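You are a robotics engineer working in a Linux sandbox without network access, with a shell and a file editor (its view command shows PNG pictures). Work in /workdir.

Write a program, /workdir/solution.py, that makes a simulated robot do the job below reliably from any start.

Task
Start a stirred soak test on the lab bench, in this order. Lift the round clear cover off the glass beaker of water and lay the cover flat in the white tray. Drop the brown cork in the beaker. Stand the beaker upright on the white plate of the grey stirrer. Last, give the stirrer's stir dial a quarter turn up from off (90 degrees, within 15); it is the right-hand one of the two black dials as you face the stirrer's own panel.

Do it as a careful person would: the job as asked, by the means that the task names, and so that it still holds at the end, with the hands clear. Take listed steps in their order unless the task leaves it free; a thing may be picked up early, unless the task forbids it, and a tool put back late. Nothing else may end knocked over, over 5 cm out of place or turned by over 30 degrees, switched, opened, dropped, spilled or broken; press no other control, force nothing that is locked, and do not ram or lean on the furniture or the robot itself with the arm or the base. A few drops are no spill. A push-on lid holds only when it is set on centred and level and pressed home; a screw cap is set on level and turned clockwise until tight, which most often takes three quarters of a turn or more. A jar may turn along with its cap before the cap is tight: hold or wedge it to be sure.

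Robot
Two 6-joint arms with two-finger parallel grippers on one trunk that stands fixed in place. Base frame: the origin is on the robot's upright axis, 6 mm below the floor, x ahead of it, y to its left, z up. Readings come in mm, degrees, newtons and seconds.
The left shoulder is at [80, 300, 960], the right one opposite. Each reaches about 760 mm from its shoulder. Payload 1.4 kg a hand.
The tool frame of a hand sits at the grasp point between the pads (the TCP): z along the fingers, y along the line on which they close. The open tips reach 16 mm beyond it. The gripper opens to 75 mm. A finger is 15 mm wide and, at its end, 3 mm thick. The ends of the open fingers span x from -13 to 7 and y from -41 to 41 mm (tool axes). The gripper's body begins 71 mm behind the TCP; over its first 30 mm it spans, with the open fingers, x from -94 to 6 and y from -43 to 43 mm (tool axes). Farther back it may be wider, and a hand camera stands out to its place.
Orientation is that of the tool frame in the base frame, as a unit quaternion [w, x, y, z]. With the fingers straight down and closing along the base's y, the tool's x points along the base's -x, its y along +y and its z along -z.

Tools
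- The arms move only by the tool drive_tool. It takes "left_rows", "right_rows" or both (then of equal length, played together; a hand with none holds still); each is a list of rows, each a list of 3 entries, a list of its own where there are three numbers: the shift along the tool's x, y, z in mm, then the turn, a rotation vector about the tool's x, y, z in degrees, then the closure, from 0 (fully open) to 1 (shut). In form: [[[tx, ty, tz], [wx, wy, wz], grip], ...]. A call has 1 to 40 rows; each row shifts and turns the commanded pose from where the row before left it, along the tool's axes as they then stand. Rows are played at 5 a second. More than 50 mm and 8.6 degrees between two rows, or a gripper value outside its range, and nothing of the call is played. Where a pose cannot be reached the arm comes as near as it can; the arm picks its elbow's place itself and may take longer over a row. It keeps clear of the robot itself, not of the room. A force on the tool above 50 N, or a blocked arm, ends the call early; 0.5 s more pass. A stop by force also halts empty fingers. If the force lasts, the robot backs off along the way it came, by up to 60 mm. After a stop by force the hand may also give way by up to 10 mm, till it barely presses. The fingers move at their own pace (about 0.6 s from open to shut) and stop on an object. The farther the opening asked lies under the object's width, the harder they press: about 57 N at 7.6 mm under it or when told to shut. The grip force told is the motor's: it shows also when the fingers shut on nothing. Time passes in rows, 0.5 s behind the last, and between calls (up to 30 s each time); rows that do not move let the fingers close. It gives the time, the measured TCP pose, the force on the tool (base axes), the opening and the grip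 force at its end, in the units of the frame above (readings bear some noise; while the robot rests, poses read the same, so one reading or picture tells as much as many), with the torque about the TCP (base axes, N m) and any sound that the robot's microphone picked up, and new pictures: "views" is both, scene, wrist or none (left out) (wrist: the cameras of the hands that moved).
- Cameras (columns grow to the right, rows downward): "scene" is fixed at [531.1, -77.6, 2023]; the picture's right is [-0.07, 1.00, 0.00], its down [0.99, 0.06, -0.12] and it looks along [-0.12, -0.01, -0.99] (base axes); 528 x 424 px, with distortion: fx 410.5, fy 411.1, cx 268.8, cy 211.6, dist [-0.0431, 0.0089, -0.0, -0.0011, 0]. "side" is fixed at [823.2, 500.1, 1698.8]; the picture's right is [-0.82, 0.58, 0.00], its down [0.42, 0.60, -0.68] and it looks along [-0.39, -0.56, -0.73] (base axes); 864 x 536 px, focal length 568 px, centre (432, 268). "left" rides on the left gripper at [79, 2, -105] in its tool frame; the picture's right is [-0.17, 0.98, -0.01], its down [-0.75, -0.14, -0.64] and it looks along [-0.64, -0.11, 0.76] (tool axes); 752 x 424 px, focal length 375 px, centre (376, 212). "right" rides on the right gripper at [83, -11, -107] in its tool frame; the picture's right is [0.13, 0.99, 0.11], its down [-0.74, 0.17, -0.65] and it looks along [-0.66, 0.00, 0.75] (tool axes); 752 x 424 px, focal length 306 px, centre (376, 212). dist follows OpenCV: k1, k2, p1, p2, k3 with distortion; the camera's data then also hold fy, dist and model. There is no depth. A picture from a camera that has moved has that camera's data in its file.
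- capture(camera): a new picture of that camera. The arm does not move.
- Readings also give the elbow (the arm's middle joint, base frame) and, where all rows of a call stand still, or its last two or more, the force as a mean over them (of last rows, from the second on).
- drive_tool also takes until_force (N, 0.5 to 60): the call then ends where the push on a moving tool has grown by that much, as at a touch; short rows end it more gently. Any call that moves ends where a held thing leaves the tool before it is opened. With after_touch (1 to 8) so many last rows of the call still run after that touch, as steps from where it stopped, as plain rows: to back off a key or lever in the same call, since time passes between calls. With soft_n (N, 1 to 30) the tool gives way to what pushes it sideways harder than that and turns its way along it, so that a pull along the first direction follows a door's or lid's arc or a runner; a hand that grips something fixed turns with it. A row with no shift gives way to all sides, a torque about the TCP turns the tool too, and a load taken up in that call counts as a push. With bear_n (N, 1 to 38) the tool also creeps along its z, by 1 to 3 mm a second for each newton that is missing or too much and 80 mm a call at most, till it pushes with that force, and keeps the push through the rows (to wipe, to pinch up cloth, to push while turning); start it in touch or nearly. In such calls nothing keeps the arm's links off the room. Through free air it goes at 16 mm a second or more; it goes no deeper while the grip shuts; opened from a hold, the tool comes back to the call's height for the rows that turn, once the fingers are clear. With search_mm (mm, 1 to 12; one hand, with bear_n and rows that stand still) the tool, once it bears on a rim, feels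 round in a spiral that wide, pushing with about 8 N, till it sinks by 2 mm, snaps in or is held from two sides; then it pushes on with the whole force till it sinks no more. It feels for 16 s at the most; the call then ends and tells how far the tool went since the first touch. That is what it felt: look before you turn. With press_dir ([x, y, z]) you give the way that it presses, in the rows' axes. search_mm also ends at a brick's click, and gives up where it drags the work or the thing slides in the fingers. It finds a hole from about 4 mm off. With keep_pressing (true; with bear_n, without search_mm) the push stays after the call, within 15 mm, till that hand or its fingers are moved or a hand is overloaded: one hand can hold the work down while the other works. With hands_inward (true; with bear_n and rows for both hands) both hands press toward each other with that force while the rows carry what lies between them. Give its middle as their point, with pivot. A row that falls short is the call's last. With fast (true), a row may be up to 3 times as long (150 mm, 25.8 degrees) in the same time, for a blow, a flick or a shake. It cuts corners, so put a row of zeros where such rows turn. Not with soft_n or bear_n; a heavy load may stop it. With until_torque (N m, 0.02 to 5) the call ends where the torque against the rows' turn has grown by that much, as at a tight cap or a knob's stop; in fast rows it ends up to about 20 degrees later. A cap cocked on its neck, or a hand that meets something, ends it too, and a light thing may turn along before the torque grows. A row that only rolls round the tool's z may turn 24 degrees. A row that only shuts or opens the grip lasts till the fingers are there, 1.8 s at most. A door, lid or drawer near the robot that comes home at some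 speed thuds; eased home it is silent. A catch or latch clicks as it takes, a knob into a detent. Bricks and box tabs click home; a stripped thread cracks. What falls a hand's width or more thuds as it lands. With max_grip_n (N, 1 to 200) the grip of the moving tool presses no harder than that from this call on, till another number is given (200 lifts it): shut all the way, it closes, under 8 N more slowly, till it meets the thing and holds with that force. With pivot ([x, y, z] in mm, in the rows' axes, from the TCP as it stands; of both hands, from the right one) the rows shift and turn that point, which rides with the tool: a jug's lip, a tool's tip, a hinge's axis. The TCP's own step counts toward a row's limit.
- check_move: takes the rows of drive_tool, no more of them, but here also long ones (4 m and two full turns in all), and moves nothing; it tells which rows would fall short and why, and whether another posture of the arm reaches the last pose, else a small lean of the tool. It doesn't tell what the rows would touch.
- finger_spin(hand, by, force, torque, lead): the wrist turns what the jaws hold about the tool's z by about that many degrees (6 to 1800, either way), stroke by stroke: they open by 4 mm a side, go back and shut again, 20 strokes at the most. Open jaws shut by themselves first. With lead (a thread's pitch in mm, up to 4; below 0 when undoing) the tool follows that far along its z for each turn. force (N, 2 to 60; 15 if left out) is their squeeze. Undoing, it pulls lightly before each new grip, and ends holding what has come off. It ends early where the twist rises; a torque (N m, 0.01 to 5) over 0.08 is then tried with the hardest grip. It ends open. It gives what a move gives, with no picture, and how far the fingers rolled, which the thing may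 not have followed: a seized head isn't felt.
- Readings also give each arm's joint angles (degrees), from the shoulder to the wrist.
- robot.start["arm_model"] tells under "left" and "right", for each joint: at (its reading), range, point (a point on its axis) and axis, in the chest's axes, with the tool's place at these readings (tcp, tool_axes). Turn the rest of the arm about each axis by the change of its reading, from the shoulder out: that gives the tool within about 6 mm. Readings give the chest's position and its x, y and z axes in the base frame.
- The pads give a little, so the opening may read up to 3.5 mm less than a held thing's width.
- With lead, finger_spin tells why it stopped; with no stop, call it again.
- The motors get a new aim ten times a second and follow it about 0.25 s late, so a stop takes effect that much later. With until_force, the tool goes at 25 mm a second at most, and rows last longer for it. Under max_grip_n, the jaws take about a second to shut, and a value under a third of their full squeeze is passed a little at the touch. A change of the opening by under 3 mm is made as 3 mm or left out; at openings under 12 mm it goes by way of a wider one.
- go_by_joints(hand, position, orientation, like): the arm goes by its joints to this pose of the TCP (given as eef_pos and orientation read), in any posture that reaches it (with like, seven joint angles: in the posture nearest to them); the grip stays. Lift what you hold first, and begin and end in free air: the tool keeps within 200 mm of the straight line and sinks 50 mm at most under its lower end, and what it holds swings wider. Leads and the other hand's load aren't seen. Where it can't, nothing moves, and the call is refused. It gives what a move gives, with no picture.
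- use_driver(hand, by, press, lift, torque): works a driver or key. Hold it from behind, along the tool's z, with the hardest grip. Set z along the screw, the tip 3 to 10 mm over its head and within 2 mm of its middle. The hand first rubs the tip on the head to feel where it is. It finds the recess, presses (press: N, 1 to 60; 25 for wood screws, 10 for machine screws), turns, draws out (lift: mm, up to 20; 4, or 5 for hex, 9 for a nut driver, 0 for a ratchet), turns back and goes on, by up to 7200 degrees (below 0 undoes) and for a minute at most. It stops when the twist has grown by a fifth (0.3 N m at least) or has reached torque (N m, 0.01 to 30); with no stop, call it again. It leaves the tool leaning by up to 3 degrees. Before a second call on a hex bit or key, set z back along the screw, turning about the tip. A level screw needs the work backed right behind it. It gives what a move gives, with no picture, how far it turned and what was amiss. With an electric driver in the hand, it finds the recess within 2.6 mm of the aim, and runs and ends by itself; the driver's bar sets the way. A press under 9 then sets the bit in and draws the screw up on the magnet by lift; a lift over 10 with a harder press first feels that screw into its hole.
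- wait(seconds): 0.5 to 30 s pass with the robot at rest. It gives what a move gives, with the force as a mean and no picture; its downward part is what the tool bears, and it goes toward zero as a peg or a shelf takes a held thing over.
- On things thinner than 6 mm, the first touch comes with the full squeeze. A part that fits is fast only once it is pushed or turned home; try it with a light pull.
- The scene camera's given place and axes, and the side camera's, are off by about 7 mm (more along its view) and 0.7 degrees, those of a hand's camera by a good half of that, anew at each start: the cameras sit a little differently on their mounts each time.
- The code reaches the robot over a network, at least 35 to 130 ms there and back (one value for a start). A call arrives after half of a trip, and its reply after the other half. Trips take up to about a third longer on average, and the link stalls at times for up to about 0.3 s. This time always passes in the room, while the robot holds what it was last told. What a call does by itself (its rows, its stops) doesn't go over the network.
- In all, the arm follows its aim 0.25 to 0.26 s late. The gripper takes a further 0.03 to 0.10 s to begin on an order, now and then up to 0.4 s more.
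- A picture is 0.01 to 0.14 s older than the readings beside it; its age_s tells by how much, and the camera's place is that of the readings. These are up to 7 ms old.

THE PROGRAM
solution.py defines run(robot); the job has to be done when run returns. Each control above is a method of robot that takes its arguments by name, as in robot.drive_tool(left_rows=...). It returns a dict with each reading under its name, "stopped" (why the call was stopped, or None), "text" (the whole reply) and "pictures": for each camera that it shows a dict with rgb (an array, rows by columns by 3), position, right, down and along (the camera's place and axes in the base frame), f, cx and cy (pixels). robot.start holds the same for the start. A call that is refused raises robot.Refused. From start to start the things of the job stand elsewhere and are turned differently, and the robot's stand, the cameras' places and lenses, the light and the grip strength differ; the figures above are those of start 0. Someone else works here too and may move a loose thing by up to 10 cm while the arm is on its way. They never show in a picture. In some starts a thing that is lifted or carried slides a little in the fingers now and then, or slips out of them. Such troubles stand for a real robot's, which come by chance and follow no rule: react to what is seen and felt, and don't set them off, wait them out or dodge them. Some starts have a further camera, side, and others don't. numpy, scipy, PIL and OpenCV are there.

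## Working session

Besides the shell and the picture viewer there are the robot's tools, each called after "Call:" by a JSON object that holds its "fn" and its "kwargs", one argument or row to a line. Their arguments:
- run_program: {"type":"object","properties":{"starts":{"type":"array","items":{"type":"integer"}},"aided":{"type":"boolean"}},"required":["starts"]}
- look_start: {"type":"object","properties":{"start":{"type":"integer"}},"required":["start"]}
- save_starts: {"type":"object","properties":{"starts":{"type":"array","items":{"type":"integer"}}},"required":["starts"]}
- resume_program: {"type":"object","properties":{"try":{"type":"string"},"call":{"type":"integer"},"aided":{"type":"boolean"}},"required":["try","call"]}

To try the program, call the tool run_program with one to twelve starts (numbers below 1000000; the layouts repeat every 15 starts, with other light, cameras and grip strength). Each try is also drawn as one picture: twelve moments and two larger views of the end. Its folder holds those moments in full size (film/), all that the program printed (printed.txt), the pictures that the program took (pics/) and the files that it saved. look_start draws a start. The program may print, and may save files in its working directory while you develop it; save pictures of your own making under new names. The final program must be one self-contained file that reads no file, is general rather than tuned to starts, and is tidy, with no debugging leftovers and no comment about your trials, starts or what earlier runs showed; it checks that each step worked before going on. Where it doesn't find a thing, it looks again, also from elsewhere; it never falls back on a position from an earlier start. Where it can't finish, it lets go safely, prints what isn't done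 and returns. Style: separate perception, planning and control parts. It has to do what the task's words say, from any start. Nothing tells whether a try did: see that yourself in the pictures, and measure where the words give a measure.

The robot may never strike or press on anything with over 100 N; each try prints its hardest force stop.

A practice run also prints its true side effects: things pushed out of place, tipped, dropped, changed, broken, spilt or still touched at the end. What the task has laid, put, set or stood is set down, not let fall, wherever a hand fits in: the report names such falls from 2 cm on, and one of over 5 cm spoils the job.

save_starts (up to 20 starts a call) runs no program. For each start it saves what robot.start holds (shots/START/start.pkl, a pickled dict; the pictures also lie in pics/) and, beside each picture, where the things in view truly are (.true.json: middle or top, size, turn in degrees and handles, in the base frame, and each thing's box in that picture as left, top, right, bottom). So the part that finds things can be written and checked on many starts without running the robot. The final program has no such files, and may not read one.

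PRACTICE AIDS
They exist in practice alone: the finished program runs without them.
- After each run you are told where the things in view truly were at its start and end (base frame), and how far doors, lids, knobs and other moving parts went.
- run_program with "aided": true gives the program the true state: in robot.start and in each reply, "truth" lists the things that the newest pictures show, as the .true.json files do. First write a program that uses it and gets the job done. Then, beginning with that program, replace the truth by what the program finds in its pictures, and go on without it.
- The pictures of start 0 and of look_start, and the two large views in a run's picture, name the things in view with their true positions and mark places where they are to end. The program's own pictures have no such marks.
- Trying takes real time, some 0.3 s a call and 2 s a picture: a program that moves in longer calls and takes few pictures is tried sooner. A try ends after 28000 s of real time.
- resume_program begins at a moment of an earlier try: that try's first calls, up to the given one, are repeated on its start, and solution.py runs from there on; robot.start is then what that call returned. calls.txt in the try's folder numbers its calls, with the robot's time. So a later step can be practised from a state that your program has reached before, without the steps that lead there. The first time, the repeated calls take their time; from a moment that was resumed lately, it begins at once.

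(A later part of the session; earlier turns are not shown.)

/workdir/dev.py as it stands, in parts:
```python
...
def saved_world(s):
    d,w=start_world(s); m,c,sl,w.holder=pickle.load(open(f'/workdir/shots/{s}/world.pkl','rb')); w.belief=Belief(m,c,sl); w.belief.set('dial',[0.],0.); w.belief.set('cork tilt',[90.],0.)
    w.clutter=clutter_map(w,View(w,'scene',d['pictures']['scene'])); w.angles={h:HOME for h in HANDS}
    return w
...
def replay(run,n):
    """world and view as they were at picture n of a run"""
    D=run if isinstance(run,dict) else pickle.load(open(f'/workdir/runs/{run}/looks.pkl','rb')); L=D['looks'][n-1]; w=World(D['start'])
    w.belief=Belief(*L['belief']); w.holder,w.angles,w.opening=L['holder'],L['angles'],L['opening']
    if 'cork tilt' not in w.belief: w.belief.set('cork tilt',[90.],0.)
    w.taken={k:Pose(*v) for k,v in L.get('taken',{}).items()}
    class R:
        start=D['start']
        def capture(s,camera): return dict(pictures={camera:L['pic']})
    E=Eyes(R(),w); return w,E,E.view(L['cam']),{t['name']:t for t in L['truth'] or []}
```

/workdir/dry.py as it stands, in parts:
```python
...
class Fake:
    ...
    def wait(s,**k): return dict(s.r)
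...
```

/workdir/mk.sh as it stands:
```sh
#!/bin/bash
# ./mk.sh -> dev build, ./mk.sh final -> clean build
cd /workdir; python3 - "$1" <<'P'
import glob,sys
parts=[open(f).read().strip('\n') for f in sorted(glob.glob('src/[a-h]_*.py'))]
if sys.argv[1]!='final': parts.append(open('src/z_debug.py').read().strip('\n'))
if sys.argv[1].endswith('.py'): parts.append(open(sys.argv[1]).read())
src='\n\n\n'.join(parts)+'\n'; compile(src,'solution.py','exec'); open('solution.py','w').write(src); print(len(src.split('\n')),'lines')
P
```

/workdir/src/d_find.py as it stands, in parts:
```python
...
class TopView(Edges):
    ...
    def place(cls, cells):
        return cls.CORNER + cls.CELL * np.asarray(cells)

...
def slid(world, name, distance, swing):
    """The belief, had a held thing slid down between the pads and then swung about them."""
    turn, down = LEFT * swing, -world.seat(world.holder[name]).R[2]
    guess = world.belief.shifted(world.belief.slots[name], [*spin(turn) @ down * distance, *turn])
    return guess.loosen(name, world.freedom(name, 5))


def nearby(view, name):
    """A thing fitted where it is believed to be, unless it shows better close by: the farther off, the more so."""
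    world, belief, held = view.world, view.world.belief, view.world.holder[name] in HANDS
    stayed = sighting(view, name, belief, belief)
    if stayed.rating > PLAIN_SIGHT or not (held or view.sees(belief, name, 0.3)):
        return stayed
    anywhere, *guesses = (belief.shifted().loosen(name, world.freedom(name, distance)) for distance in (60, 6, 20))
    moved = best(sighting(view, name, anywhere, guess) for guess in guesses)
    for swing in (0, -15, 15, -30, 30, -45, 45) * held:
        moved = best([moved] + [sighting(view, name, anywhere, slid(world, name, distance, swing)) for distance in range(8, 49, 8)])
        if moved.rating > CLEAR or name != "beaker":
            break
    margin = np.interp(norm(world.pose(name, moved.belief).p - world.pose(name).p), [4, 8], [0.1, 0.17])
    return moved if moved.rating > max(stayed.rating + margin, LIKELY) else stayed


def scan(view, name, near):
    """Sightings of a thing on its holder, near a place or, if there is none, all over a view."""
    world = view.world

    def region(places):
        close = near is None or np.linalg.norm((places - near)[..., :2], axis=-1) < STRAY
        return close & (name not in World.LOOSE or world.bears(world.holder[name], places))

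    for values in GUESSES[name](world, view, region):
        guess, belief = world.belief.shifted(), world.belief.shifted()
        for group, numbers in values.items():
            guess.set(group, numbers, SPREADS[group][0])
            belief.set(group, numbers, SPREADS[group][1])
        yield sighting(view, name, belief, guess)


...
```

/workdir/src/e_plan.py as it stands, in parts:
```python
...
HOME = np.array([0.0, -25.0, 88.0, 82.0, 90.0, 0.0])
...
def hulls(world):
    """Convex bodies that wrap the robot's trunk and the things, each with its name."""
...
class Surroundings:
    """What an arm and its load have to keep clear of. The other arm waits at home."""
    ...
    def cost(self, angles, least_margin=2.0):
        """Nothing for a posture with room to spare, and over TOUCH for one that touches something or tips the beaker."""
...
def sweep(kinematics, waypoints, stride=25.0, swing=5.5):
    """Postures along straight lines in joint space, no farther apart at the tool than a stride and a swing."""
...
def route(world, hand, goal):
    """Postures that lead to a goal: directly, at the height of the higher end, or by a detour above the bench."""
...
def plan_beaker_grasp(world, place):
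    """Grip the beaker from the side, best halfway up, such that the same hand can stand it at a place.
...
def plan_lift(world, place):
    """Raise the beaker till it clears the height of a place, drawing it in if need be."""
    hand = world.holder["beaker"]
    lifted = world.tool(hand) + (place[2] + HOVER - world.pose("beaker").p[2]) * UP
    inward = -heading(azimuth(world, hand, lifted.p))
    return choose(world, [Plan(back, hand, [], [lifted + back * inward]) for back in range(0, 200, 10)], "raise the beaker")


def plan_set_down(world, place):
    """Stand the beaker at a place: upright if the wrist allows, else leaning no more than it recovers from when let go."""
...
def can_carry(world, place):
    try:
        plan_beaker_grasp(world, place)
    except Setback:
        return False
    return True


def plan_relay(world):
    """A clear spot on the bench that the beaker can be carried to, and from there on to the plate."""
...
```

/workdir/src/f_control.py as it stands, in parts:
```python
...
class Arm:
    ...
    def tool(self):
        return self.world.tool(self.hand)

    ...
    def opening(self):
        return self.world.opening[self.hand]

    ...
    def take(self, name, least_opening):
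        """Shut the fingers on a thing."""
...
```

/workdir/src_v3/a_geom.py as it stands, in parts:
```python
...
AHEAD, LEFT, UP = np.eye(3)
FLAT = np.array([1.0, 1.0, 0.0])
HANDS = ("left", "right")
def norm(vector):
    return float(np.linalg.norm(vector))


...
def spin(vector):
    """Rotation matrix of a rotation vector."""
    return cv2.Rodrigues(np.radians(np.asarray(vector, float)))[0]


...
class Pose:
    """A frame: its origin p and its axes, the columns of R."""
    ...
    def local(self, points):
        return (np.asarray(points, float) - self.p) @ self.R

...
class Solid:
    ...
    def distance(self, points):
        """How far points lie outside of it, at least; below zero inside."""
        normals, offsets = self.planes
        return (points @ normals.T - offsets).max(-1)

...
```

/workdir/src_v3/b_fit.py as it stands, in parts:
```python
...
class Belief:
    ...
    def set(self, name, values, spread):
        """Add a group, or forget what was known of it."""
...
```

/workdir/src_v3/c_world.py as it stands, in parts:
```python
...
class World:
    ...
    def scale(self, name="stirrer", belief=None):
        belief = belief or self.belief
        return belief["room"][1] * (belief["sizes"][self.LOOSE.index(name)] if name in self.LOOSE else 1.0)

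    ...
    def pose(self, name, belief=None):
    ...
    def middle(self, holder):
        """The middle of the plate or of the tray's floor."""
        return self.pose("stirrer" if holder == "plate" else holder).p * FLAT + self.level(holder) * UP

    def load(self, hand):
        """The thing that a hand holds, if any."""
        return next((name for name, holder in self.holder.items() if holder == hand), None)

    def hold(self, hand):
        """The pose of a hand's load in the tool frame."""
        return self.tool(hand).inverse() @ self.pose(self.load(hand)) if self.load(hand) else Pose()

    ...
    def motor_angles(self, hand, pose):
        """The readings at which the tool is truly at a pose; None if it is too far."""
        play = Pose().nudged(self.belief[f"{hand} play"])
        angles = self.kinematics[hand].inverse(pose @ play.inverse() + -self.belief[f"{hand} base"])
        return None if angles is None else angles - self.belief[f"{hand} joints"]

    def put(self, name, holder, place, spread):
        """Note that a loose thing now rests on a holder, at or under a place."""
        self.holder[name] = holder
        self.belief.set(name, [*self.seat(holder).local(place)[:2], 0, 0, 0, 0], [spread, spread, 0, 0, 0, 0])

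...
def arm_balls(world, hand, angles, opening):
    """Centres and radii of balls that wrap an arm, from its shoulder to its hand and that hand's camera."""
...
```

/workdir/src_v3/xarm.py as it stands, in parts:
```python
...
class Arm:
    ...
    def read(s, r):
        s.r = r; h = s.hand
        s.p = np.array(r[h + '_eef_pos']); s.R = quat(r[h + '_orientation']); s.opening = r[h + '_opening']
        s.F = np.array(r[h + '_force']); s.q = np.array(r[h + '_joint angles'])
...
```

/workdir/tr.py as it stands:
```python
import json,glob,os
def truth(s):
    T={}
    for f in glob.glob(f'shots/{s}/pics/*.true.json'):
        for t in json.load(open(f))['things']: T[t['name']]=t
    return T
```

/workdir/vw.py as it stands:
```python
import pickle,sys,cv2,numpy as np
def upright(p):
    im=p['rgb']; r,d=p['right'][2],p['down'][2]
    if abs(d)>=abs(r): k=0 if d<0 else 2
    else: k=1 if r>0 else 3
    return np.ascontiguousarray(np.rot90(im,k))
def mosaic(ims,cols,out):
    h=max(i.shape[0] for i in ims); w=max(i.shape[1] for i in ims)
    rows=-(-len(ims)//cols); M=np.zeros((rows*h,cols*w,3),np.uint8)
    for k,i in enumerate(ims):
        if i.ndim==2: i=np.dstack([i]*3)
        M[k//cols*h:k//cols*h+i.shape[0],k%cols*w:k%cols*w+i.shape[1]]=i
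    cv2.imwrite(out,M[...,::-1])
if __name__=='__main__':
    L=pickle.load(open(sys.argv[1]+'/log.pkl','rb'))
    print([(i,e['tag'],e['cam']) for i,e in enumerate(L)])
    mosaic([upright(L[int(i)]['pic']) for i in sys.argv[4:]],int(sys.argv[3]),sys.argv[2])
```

Call:
{"fn": "resume_program", "kwargs": {
  "try": "032_start162",
  "call": 85,
  "aided": true
}}

```text
start 162: the program ran to its end; ended at 186 s after 10 calls; force stops 0; side effects: none; picture: runs/039_start162/film.png
truly, at the start (base frame, mm): sample pot lid middle [668.0, 83.0, 919.0], turned -160.0 degrees; white weighing tray top [709.0, -160.0, 831.0], turned 0.0 degrees; agglomerate cork middle [557.0, 439.0, 838.0], turned -174.0 degrees; lab beaker middle [669.0, 84.0, 872.0], turned -160.0 degrees; plate top [678.0, 273.0, 922.0], turned -73.0 degrees; stirrer plate stir dial middle [548.0, 190.0, 874.0], turned to 0.0 degrees (shut 0.0, open 180.0); stirrer plate heat dial middle [524.0, 271.0, 874.0], turned to 270.0 degrees (shut 270.0, open 0.0); stirrer plate middle [664.0, 269.0, 874.0], turned -73.0 degrees; water jug middle [700.0, -338.0, 893.0], turned -49.0 degrees; lab bottle middle [539.0, 587.0, 889.0], turned -143.0 degrees; cap middle [539.0, 587.0, 944.0], turned -143.0 degrees; weighing tray middle [709.0, -160.0, 841.0], turned 0.0 degrees; wet bench left drawer middle [615.0, 535.0, 720.0], slid to 0.0 (shut 0.0, open 313.0); soak jar middle [652.0, -566.0, 878.0], turned -109.0 degrees; wet bench right drawer middle [676.0, -57.0, 720.0], slid to -0.0 (shut 0.0, open 313.0)
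truly, at the end (base frame, mm): sample pot lid middle [712.0, -160.0, 833.0], turned 179.0 degrees; white weighing tray top [709.0, -160.0, 831.0], turned 0.0 degrees; agglomerate cork middle [671.0, 274.0, 947.0], turned -20.0 degrees; lab beaker middle [680.0, 272.0, 966.0], turned -168.0 degrees; plate top [678.0, 273.0, 922.0], turned -73.0 degrees; stirrer plate stir dial middle [548.0, 190.0, 874.0], turned to 0.0 degrees (shut 0.0, open 180.0); stirrer plate middle [664.0, 269.0, 874.0], turned -73.0 degrees; stirrer plate heat dial middle [524.0, 271.0, 874.0], turned to 270.0 degrees (shut 270.0, open 0.0); cap middle [539.0, 587.0, 944.0], turned -143.0 degrees; lab bottle middle [539.0, 587.0, 889.0], turned -143.0 degrees; wet bench left drawer middle [615.0, 535.0, 720.0], slid to 0.0 (shut 0.0, open 313.0); funnel middle [927.0, 513.0, 885.0], turned -73.0 degrees
truly, parts that move: stirrer plate stir dial turns from 0 (shut) to 180 (open) degrees: 0 at the start, 0 to 0 on the way, 0 at the end; stirrer plate heat dial turns from 270 (shut) to 0 (open) degrees: 270 at the start, 270 to 270 on the way, 270 at the end; wet bench left drawer slides from 0 (shut) to 313 (open) mm: 0 at the start, 0 to 0 on the way, 0 at the end; wet bench right drawer slides from 0 (shut) to 313 (open) mm: -0 at the start, -0 to -0 on the way, -0 at the end; lab balance tare button slides from 0 (shut) to 2 (open) mm: -0 at the start, -0 to -0 on the way, -0 at the end
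result True
```

```bash
cd /workdir && grep -v 'anchors\|lead\|TEXT' runs/039_start162/out.txt | cut -c1-210
```

```text
  PLAN raise the beaker left c20 y30 p35 r-0 0.0s
    l n5 at [653.9  81.9 996. ] miss [-0.  -1.4  2.3] F [ 0.2  0.4 -3.5] [ 26.  51.  41.  35. 119.  21.]
  PIC 1 left call 2 t 165 pot_lid [712, -160, 833] 0 agglomerate_cork [643, 88, 920] 90 lab_beaker [653, 88, 941] 2 weighing_tray [709, -160, 841] 0
     seen beaker True 0.17 0.32 0.31 0.40 0.43 0.43 0.76 0.78 0.77 left [650.4  83.  899.2] tilt 1.1 moved [ -7.1  -0.2 -49. ] in tool [81.2  2.1 51. ] dia 65.9
STEP move_beaker call 2 real 41
  PLAN set the beaker down left c3 y-1 p35 r-2 0.0s
    l n11 at [ 672.8  270.8 1043.3] miss [-1.4  1.4  0.2] F [ 3.9  0.3 -1.9] [ 2. 41. 50. 34. 89. -0.]
  PIC 2 left call 4 t 174 agglomerate_cork [661, 275, 969] 89 lab_beaker [669, 274, 989] 3
     seen beaker True 0.74 left [668.  270.8 948.2] tilt 0.5 moved [-0.2  0.   0.1] in tool [81.3  2.1 50.8] dia 65.9
    l n5 at [ 674.7  267.4 1025.1] miss [ 0.8 -1.9  1.7] F [ 8.  -0.6  0.6] [ 2. 39. 57. 27. 89. -1.]
    unload [ 0.7 -2.   7.6] -> [6.6 0.3 3. ] [2.2, -0.3, 1.9]
    l GRIP 75.0 -> 74.9 0.1 shift [-0.   0.3  0.1] F [2.7, -0.4, 1.2]
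    l n15 at [ 622.7  275.  1057.5] miss [ 1.4  1.1 -0. ] F [ 5.8 -0.1  1.4] [ 2. 23. 77. 20. 88. -1.]
  PIC 3 left call 10 t 186 agglomerate_cork [671, 274, 947] 90 lab_beaker [680, 272, 966] 0
     seen beaker True 0.72 plate [682.1 269.4 921.6] tilt 0.0 moved [ 1.5 -0.2 -0.1] in tool [ 84.1   2.4 122.7] dia 66.0
END calls 10 real 105 clock 186.2
```

```bash
cd /workdir && cat > t20.py <<'E'
from dev import *
def carry(w,place,tag):
    p=plan_beaker_grasp(w,place); h=p.hand; w.angles=dict(w.angles); w.opening=dict(w.opening)
    w.angles[h]=w.motor_angles(h,p.poses[0]); w.opening[h]=70*w.scale('beaker'); w.take('beaker',h)
    w.angles[h]=w.motor_angles(h,p.poses[0]+18*UP)
    l=plan_lift(w,place); q=w.motor_angles(h,l.poses[0]); r1=route(w,h,q); w.angles[h]=q; out=f'{tag} {h[0]} lift c{l.cost:.0f} in{norm(FLAT*(l.poses[0].p-p.poses[0].p)):.0f} edge{w.pose("edge").local(w.pose("beaker").p)[0]:.0f} n{len(r1)}'
    b=w.belief
    for d in (0,48):
        w.belief=slid(w,'beaker',d,0)
        s=plan_set_down(w,place); r2=route(w,h,w.motor_angles(h,s.stops[0])); S=Surroundings(w,h)
        out+=f' | slid{d} c{s.cost:.0f} n{len(r2)} top{max((w.tool(h,a)@w.hold(h)).p[2] for a in r2)-place[2]:.0f} low{min((w.tool(h,a)@w.hold(h)).p[2] for a in r2)-place[2]:.0f} worst{max(S.cost(a,25.) for a in r2):.0f}'; w.belief=b
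    w.put('beaker','bench',place,1); w.angles[h]=HOME; return out
for s in range(15):
    w=saved_world(s); w.put('cover','tray',w.middle('tray'),1); del w.holder['cork']
    try:
        if not can_carry(w,w.middle('plate')): print(s,carry(w,plan_relay(w),'relay'))
        print(s,carry(w,w.middle('plate'),''))
    except Setback as e: print(s,'FAIL',e)
E
python3 t20.py
```

```text
0  l lift c69 in50 edge162 n5 | slid0 c14 n8 top25 low25 worst0 | slid48 c59 n11 top25 low-6 worst0
1  r lift c5 in0 edge181 n5 | slid0 c63 n12 top81 low25 worst20 | slid48 c191 n10 top33 low-4 worst13
2  l lift c0 in0 edge175 n5 | slid0 c0 n8 top25 low24 worst0 | slid48 c0 n10 top25 low1 worst0
3  r lift c4 in0 edge209 n5 | slid0 c5 n8 top31 low25 worst0 | slid48 c78 n9 top27 low-2 worst1
4  l lift c0 in0 edge164 n5 | slid0 c0 n8 top25 low22 worst0 | slid48 c0 n10 top25 low1 worst0
5  r lift c0 in0 edge184 n5 | slid0 c9 n8 top32 low25 worst5 | slid48 c15 n10 top33 low1 worst3
6  l lift c48 in30 edge166 n5 | slid0 c20 n8 top25 low25 worst0 | slid48 c166 n11 top29 low-6 worst0
7  l lift c56 in40 edge158 n5 | slid0 c0 n9 top25 low24 worst0 | slid48 c29 n11 top25 low-6 worst0
8  r lift c0 in0 edge163 n5 | slid0 c0 n8 top36 low25 worst0 | slid48 c0 n11 top38 low1 worst0
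9  l lift c55 in40 edge144 n5 | slid0 c48 n12 top59 low25 worst20 | slid48 c199 n12 top29 low-6 worst13
10  l lift c30 in20 edge166 n5 | slid0 c2 n8 top25 low22 worst0 | slid48 c22 n12 top43 low-6 worst0
11 relay r lift c0 in0 edge170 n1 | slid0 c0 n17 top193 low25 worst3 | slid48 c0 n15 top145 low1 worst51
11  l lift c0 in0 edge70 n5 | slid0 c28 n13 top96 low25 worst3 | slid48 c18 n12 top28 low1 worst0
12  l lift c22 in10 edge169 n5 | slid0 c0 n8 top25 low23 worst0 | slid48 c0 n11 top25 low-7 worst0
13  l lift c38 in20 edge162 n5 | slid0 c0 n8 top25 low25 worst0 | slid48 c12 n11 top25 low-6 worst0
14  r lift c0 in0 edge187 n5 | slid0 c0 n8 top33 low25 worst0 | slid48 c5 n10 top34 low1 worst0
```

```bash
cd /workdir && nproc && cat > t21.py <<'E'
from dev import *
import dev, held, re
src=open('src_v3/d_find.py').read(); exec(src[src.index('def nearby('):src.index('def scan(')].replace('def nearby','def nearby3'),dev.__dict__)
from multiprocessing import Pool
def job(run):
    D=pickle.load(open(f'runs/{run}/looks.pkl','rb')); out=[]
    for r in held.rows:
        if r[0]!=run: continue
        try: w,E,v,T=replay(D,r[1])
        except Exception as e: continue
        if w.holder.get(r[2]) not in HANDS or w.opening[v.source]<1.5: continue
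        a=dev.nearby3(v,r[2]); t=time.process_time(); b=nearby(v,r[2]); t=time.process_time()-t
        out.append((run,r[1],r[2],float(a.rating),float(b.rating),norm(w.pose(r[2],a.belief).p-w.pose(r[2],b.belief).p),t))
    return out
runs=sorted({r[0] for r in held.rows if '013'<=r[0]<'035' and os.path.exists(f'runs/{r[0]}/looks.pkl')})
with Pool(3) as P: R=sum(P.map(job,runs),[])
print(len(R),'looks; min rating',min(r[4] for r in R),'slowest',max(r[6] for r in R))
for r in R:
    if r[5]>1 or abs(r[3]-r[4])>.05 or r[4]<.5: print(*r[:3],*np.round(r[3:],2))
E
timeout 570 python3 t21.py
```

```text
2
227 looks; min rating 0.0005979989733624699 slowest 1.570094312000009
013_start46 21 cork 0.0 0.0 0.0 0.85
013_start46 22 cork 0.02 0.02 0.0 0.84
013_start46 24 cork 0.0 0.0 0.0 0.88
013_start47 20 cork 0.06 0.06 0.0 0.89
013_start47 21 cork 0.02 0.02 0.0 0.87
013_start47 23 cork 0.04 0.04 0.0 0.87
013_start48 19 cork 0.08 0.08 0.0 0.87
013_start48 20 cork 0.0 0.0 0.0 0.87
013_start48 22 cork 0.01 0.01 0.0 0.91
013_start51 20 cork 0.01 0.01 0.0 0.85
013_start51 21 cork 0.01 0.01 0.0 0.87
013_start51 23 cork 0.01 0.01 0.0 0.87
013_start53 21 cork 0.08 0.08 0.0 0.87
013_start53 22 cork 0.01 0.01 0.0 0.87
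013_start53 24 cork 0.01 0.01 0.0 0.82
013_start55 20 cork 0.04 0.04 0.0 0.88
013_start55 21 cork 0.0 0.0 0.0 0.92
013_start55 23 cork 0.0 0.0 0.0 0.87
013_start55 24 cork 0.01 0.01 0.0 0.86
015_start101 16 cork 0.08 0.08 0.0 0.92
015_start101 17 cork 0.0 0.0 0.0 0.83
017_start120 16 cork 0.01 0.01 0.0 0.91
017_start120 17 cork 0.01 0.01 0.0 0.92
017_start120 18 cork 0.01 0.01 0.0 0.83
017_start121 16 cork 0.01 0.01 0.0 0.84
017_start121 17 cork 0.03 0.03 0.0 0.85
017_start123 17 cork 0.06 0.06 0.0 0.9
017_start123 18 cork 0.0 0.0 0.0 0.86
017_start125 18 cork 0.07 0.07 0.0 0.96
017_start125 19 cork 0.01 0.01 0.0 0.96
017_start126 18 cork 0.0 0.0 0.0 0.94
017_start126 19 cork 0.0 0.0 0.0 0.95
017_start128 15 cork 0.05 0.05 0.0 0.97
017_start128 16 cork 0.01 0.01 0.0 0.96
017_start128 17 cork 0.01 0.01 0.0 0.98
017_start129 18 cork 0.03 0.03 0.0 0.98
017_start129 19 cork 0.01 0.01 0.0 0.94
017_start131 18 cork 0.0 0.0 0.0 0.92
017_start131 19 cork 0.0 0.0 0.0 0.9
018_start62 29 cork 0.0 0.0 0.0 0.96
018_start62 30 cork 0.04 0.04 0.0 0.95
018_start64 19 cork 0.0 0.0 0.0 0.97
018_start65 15 cork 0.0 0.0 0.0 0.87
018_start65 29 cork 0.0 0.0 0.0 0.89
018_start65 30 cork 0.0 0.0 0.0 0.85
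018_start65 31 cork 0.0 0.0 0.0 0.88
018_start67 16 cork 0.08 0.08 0.0 0.92
018_start67 30 cork 0.01 0.01 0.0 0.9
018_start67 31 cork 0.0 0.0 0.0 0.93
018_start70 19 cork 0.08 0.08 0.0 0.86
018_start70 33 cork 0.01 0.01 0.0 0.89
018_start70 34 cork 0.07 0.07 0.0 0.93
018_start70 35 cork 0.08 0.08 0.0 0.94
018_start73 29 cork 0.0 0.0 0.0 0.98
018_start73 30 cork 0.02 0.02 0.0 1.0
021_start101 37 beaker 0.75 0.65 2.52 1.26
```

```bash
cd /workdir && python3 - <<'E'
s=open('dev.py').read()
s=s.replace("""    if 'cork tilt' not in w.belief: w.belief.set('cork tilt',[90.],0.)
    w.taken={k:Pose(*v) for k,v in L.get('taken',{}).items()}
""","""    w.taken={k:Pose(*v) for k,v in L.get('taken',{}).items()}
    if 'cork tilt' not in w.belief:
        w.belief.set('cork tilt',[90.],0.)
        if 'cork' in w.taken: w.taken['cork']=w.taken['cork']@Pose(R=spin(LEFT*90))
""")
open('dev.py','w').write(s)
E
sed -i 's/Pool(3)/Pool(2)/' t21.py; timeout 570 python3 t21.py
```

```text
227 looks; min rating 0.5067651979033413 slowest 1.596077203
017_start128 15 cork 0.71 0.77 3.47 0.96
021_start101 37 beaker 0.75 0.65 2.52 1.18
```

```bash
cd /workdir && cat > t22.py <<'E'
from dev import *
w=saved_world(11); w.put('cover','tray',w.middle('tray'),1); del w.holder['cork']
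place=plan_relay(w); print('from',w.pose('beaker').p,'to',place,'stirrer frame',w.pose('stirrer').local(w.pose('beaker').p),w.pose('stirrer').local(place),'tray',w.pose('tray').p)
p=plan_beaker_grasp(w,place); h=p.hand; w.angles=dict(w.angles)
w.angles[h]=w.motor_angles(h,p.poses[0]); w.opening[h]=70*w.scale('beaker'); w.take('beaker',h)
for up in (18,25):
    w.angles[h]=w.motor_angles(h,p.poses[0]+up*UP); s=plan_set_down(w,place); g=w.motor_angles(h,s.stops[0]); S=Surroundings(w,h)
    print(up,'chosen',[round((w.tool(h,a)@w.hold(h)).p[2]-place[2]) for a in route(w,h,g)],[round(S.cost(a,25.)) for a in route(w,h,g)])
    print('  direct',[round(S.cost(a,25.)) for a in sweep(w.kinematics[h],[w.angles[h],g])])
    for a in sweep(w.kinematics[h],[w.angles[h],g]):
        c,r=arm_balls(w,h,a,w.opening[h]); L=w.tool(h,a)(S.load)
        print('    ',min((round((sd.distance(c)-r).min()),n) for n,sd in hulls(w) if n!='beaker'),min((round(sd.distance(L).min()),n) for n,sd in hulls(w) if n not in('beaker','edge')))
E
python3 t22.py
```

```text
from [ 679.32 -129.57  848.12] to [ 579.32 -109.57  848.12] stirrer frame [-106.12 -162.97    0.  ] [-198.49 -119.74    0.  ] tray [ 713.18 -280.4   848.12]
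18 chosen [40, 62, 84, 106, 128, 149, 170, 190, 193, 193, 190, 167, 143, 119, 95, 71, 48, 25] [0, 0, 0, 0, 0, 0, 0, 0, 0, 0, 0, 0, 0, 0, 1, 3, 2, 0]
  direct [13, 33, 31, 22, 0]
     (17, 'stirrer') (18, 'tray')
     (7, 'stirrer') (15, 'stirrer')
     (13, 'stirrer') (7, 'stirrer')
     (30, 'trunk') (10, 'stirrer')
     (30, 'trunk') (23, 'stirrer')
25 chosen [49, 73, 97, 121, 145, 168, 190, 193, 193, 190, 167, 143, 119, 95, 71, 48, 25] [1, 0, 0, 0, 0, 0, 0, 0, 0, 0, 0, 0, 0, 1, 3, 2, 0]
  direct [12, 33, 31, 21, 0]
     (17, 'stirrer') (18, 'tray')
     (7, 'stirrer') (15, 'stirrer')
     (14, 'stirrer') (7, 'stirrer')
     (30, 'trunk') (10, 'stirrer')
     (30, 'trunk') (23, 'stirrer')
```

```bash
cd /workdir && ./mk.sh final && cp solution.py v4_solution.py && diff v3_solution.py solution.py; python3 - <<'E'
import ast,re,collections
s=open('/workdir/solution.py').read(); t=ast.parse(s); c=collections.Counter(re.findall(r'[A-Za-z_]\w*',s))
names={n.name for n in ast.walk(t) if isinstance(n,(ast.FunctionDef,ast.ClassDef))}|{n.id for n in ast.walk(t) if isinstance(n,ast.Name) and isinstance(n.ctx,ast.Store)}|{n.attr for n in ast.walk(t) if isinstance(n,ast.Attribute) and isinstance(n.ctx,ast.Store)}
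print('unused',[n for n in names if c[n]==1],'longest line',max(map(len,s.split('\n'))),[w for w in ('truth','open(','pickle','sleep','.wait(') if w in s])
E
```

```text
1853 lines
972a973,979
> def slid(world, name, distance, swing):
>     """The belief, had a held thing slid down between the pads and then swung about them."""
>     turn, down = LEFT * swing, -world.seat(world.holder[name]).R[2]
>     guess = world.belief.shifted(world.belief.slots[name], [*spin(turn) @ down * distance, *turn])
>     return guess.loosen(name, world.freedom(name, 5))
> 
> 
980,983d986
<     if held:
<         down = -world.seat(world.holder[name]).R[2]
<         guesses += [belief.shifted(belief.slots[name][:3], slide * down).loosen(name, world.freedom(name, 4))
<                     for slide in (8, 16, 24, 32)]
984a988,991
>     for swing in (0, -15, 15, -30, 30, -45, 45) * held:
>         moved = best([moved] + [sighting(view, name, anywhere, slid(world, name, distance, swing)) for distance in range(8, 49, 8)])
>         if moved.rating > CLEAR or name != "beaker":
>             break
1094c1101
< CLUTTER_HEIGHT, TRAVEL_HEIGHT = 180.0, 240.0
---
> CLUTTER_HEIGHT, TRAVEL_HEIGHT, HOVER = 180.0, 240.0, 25.0
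1154c1161,1162
<         self.upright = world.hold(hand).R[:, 2] if world.load(hand) == "beaker" else None
---
>         self.load_axis = world.hold(hand).R[:, 2]
>         self.most_tilt = max(20, self.tilt(world.tool(hand)) + 10) if world.load(hand) == "beaker" else 180
1157a1166,1169
>     def tilt(self, tool):
>         """How far from upright the load is at a pose of the tool."""
>         return np.degrees(np.arccos(np.clip(tool.R[2] @ self.load_axis, -1, 1)))
> 
1168,1170c1180,1181
<         cost = 60 * np.sum(np.maximum(1 - gaps / margins, 0).max(1) ** 2) + TOUCH * (gaps.min() < 0)
<         if self.upright is not None:
<             cost += TOUCH * (tool.R[2] @ self.upright < np.cos(np.radians(20)))
---
>         cost = 60 * np.sum(np.maximum(1 - gaps / margins, 0).max(1) ** 2)
>         cost += TOUCH * (gaps.min() < 0 or self.tilt(tool) > self.most_tilt)
1334c1345
<         turn = spin(UP * (yaw + swerve - bearing(hold.R[2])))
---
>         turn = spin(UP * (yaw + swerve - bearing(hold.R[1]) + 90))
1356c1367
<             plans += [Plan(cost + more, hand, stops, [grasp, stand + 25 * UP, stand, grasp + 25 * UP])
---
>             plans += [Plan(cost + more, hand, stops, [grasp, stand + HOVER * UP, stand, grasp + HOVER * UP])
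1361c1372,1373
< def plan_set_down(world, place):
---
> def plan_lift(world, place):
>     """Raise the beaker till it clears the height of a place, drawing it in if need be."""
1363,1364c1375,1387
<     plans = [Plan(cost, hand, [stand + 25 * UP], [stand, stand.advanced(-70)])
<              for cost, stand in stands(world, hand, world.hold(hand), place, 40)]
---
>     lifted = world.tool(hand) + (place[2] + HOVER - world.pose("beaker").p[2]) * UP
>     inward = -heading(azimuth(world, hand, lifted.p))
>     return choose(world, [Plan(back, hand, [], [lifted + back * inward]) for back in range(0, 200, 10)], "raise the beaker")
> 
> 
> def plan_set_down(world, place):
>     """Stand the beaker at a place: upright if the wrist allows, else leaning no more than it recovers from when let go."""
>     hand, plans = world.holder["beaker"], []
>     hold, radius = world.hold(hand), BEAKER_RADIUS * world.scale("beaker")
>     for lean in range(-30, 31, 6):
>         foot = hold.swung(lean * LEFT, hold.p).advanced(-radius * abs(np.sin(np.radians(lean))))
>         plans += [Plan(cost + 25 * abs(lean), hand, [stand + HOVER * UP], [stand, stand.advanced(-70)])
>                   for cost, stand in stands(world, hand, foot, place, 40)]
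1435a1459,1463
>     @property
>     def origin(self):
>         """The tool's pose that has its load where it was taken, though it may have slid since."""
>         return self.taken_at @ Pose(self.world.taken[self.world.load(self.hand)].p - self.world.hold(self.hand).p)
> 
1610,1613c1638,1639
<         if load:
<             self.eyes.follow(view, load)
<             if arm.opening < LEAST_HOLD:
<                 raise Setback(f"the {load} has left the fingers")
---
>         if load and (arm.opening < LEAST_HOLD or not self.eyes.follow(view, load)):
>             raise Setback(f"the {load} doesn't show between the fingers")
1703a1730,1747
>     def lift_beaker(self, place):
>         """Take the beaker and raise it to a place's height, checking the hold just off the bench and again up there."""
>         world = self.world
>         arm, (grasp, *_) = self.approach("beaker", lambda now: plan_beaker_grasp(now, now.pose("stirrer")(place)), FULL_OPENING)
>         arm.settle(grasp.advanced(-22), [4.0, 0.7, 4.0])
>         arm.creep(grasp, [3.0, 1.0, 1.5])
>         self.look(arm, "beaker")
>         arm.take("beaker", 2 * BEAKER_RADIUS * world.scale("beaker") - 8)
>         gripped = world.seat("beaker").local(arm.tool.p)[2]
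>         arm.slide(arm.origin + 18 * UP, stride=4)
>         arm.settle(arm.origin + 18 * UP, 5.0)
>         self.look(arm)
>         if world.seat("beaker").local(arm.tool.p)[2] > max(gripped + 6, -SAFE_GRIP):
>             self.stand_beaker(arm, "bench", arm.origin)
>             raise Setback("the beaker slid down in the fingers")
>         arm.travel(*plan_lift(world, world.pose("stirrer")(place)).poses)
>         self.look(arm)
> 
1706,1719c1750,1751
<         world = self.world
<         if world.holder["beaker"] not in HANDS:
<             arm, (grasp, *_) = self.approach("beaker", lambda now: plan_beaker_grasp(now, now.pose("stirrer")(place)), FULL_OPENING)
<             arm.settle(grasp.advanced(-22), [4.0, 0.7, 4.0])
<             arm.creep(grasp, [3.0, 1.0, 1.5])
<             self.look(arm, "beaker")
<             arm.take("beaker", 2 * BEAKER_RADIUS * world.scale("beaker") - 8)
<             gripped = world.seat("beaker").local(arm.tool.p)[2]
<             arm.slide(arm.taken_at + 18 * UP, stride=4)
<             arm.settle(arm.taken_at + 18 * UP, 5.0)
<             self.look(arm)
<             if world.seat("beaker").local(arm.tool.p)[2] > max(gripped + 6, -SAFE_GRIP):
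<                 self.stand_beaker(arm, "bench", arm.tool + (world.level() - world.pose("beaker").p[2]) * UP)
<                 raise Setback("the beaker slid down in the fingers")
---
>         if self.world.holder["beaker"] not in HANDS:
>             self.lift_beaker(place)
1800,1801c1832,1833
<                     arm.travel(arm.taken_at + 40 * UP)
<                     arm.unload(arm.taken_at)
---
>                     arm.travel(arm.origin + 40 * UP)
>                     arm.unload(arm.origin)
unused ['__matmul__', '__getitem__', '__contains__', '__call__', 'run', '__add__'] longest line 136 []
```

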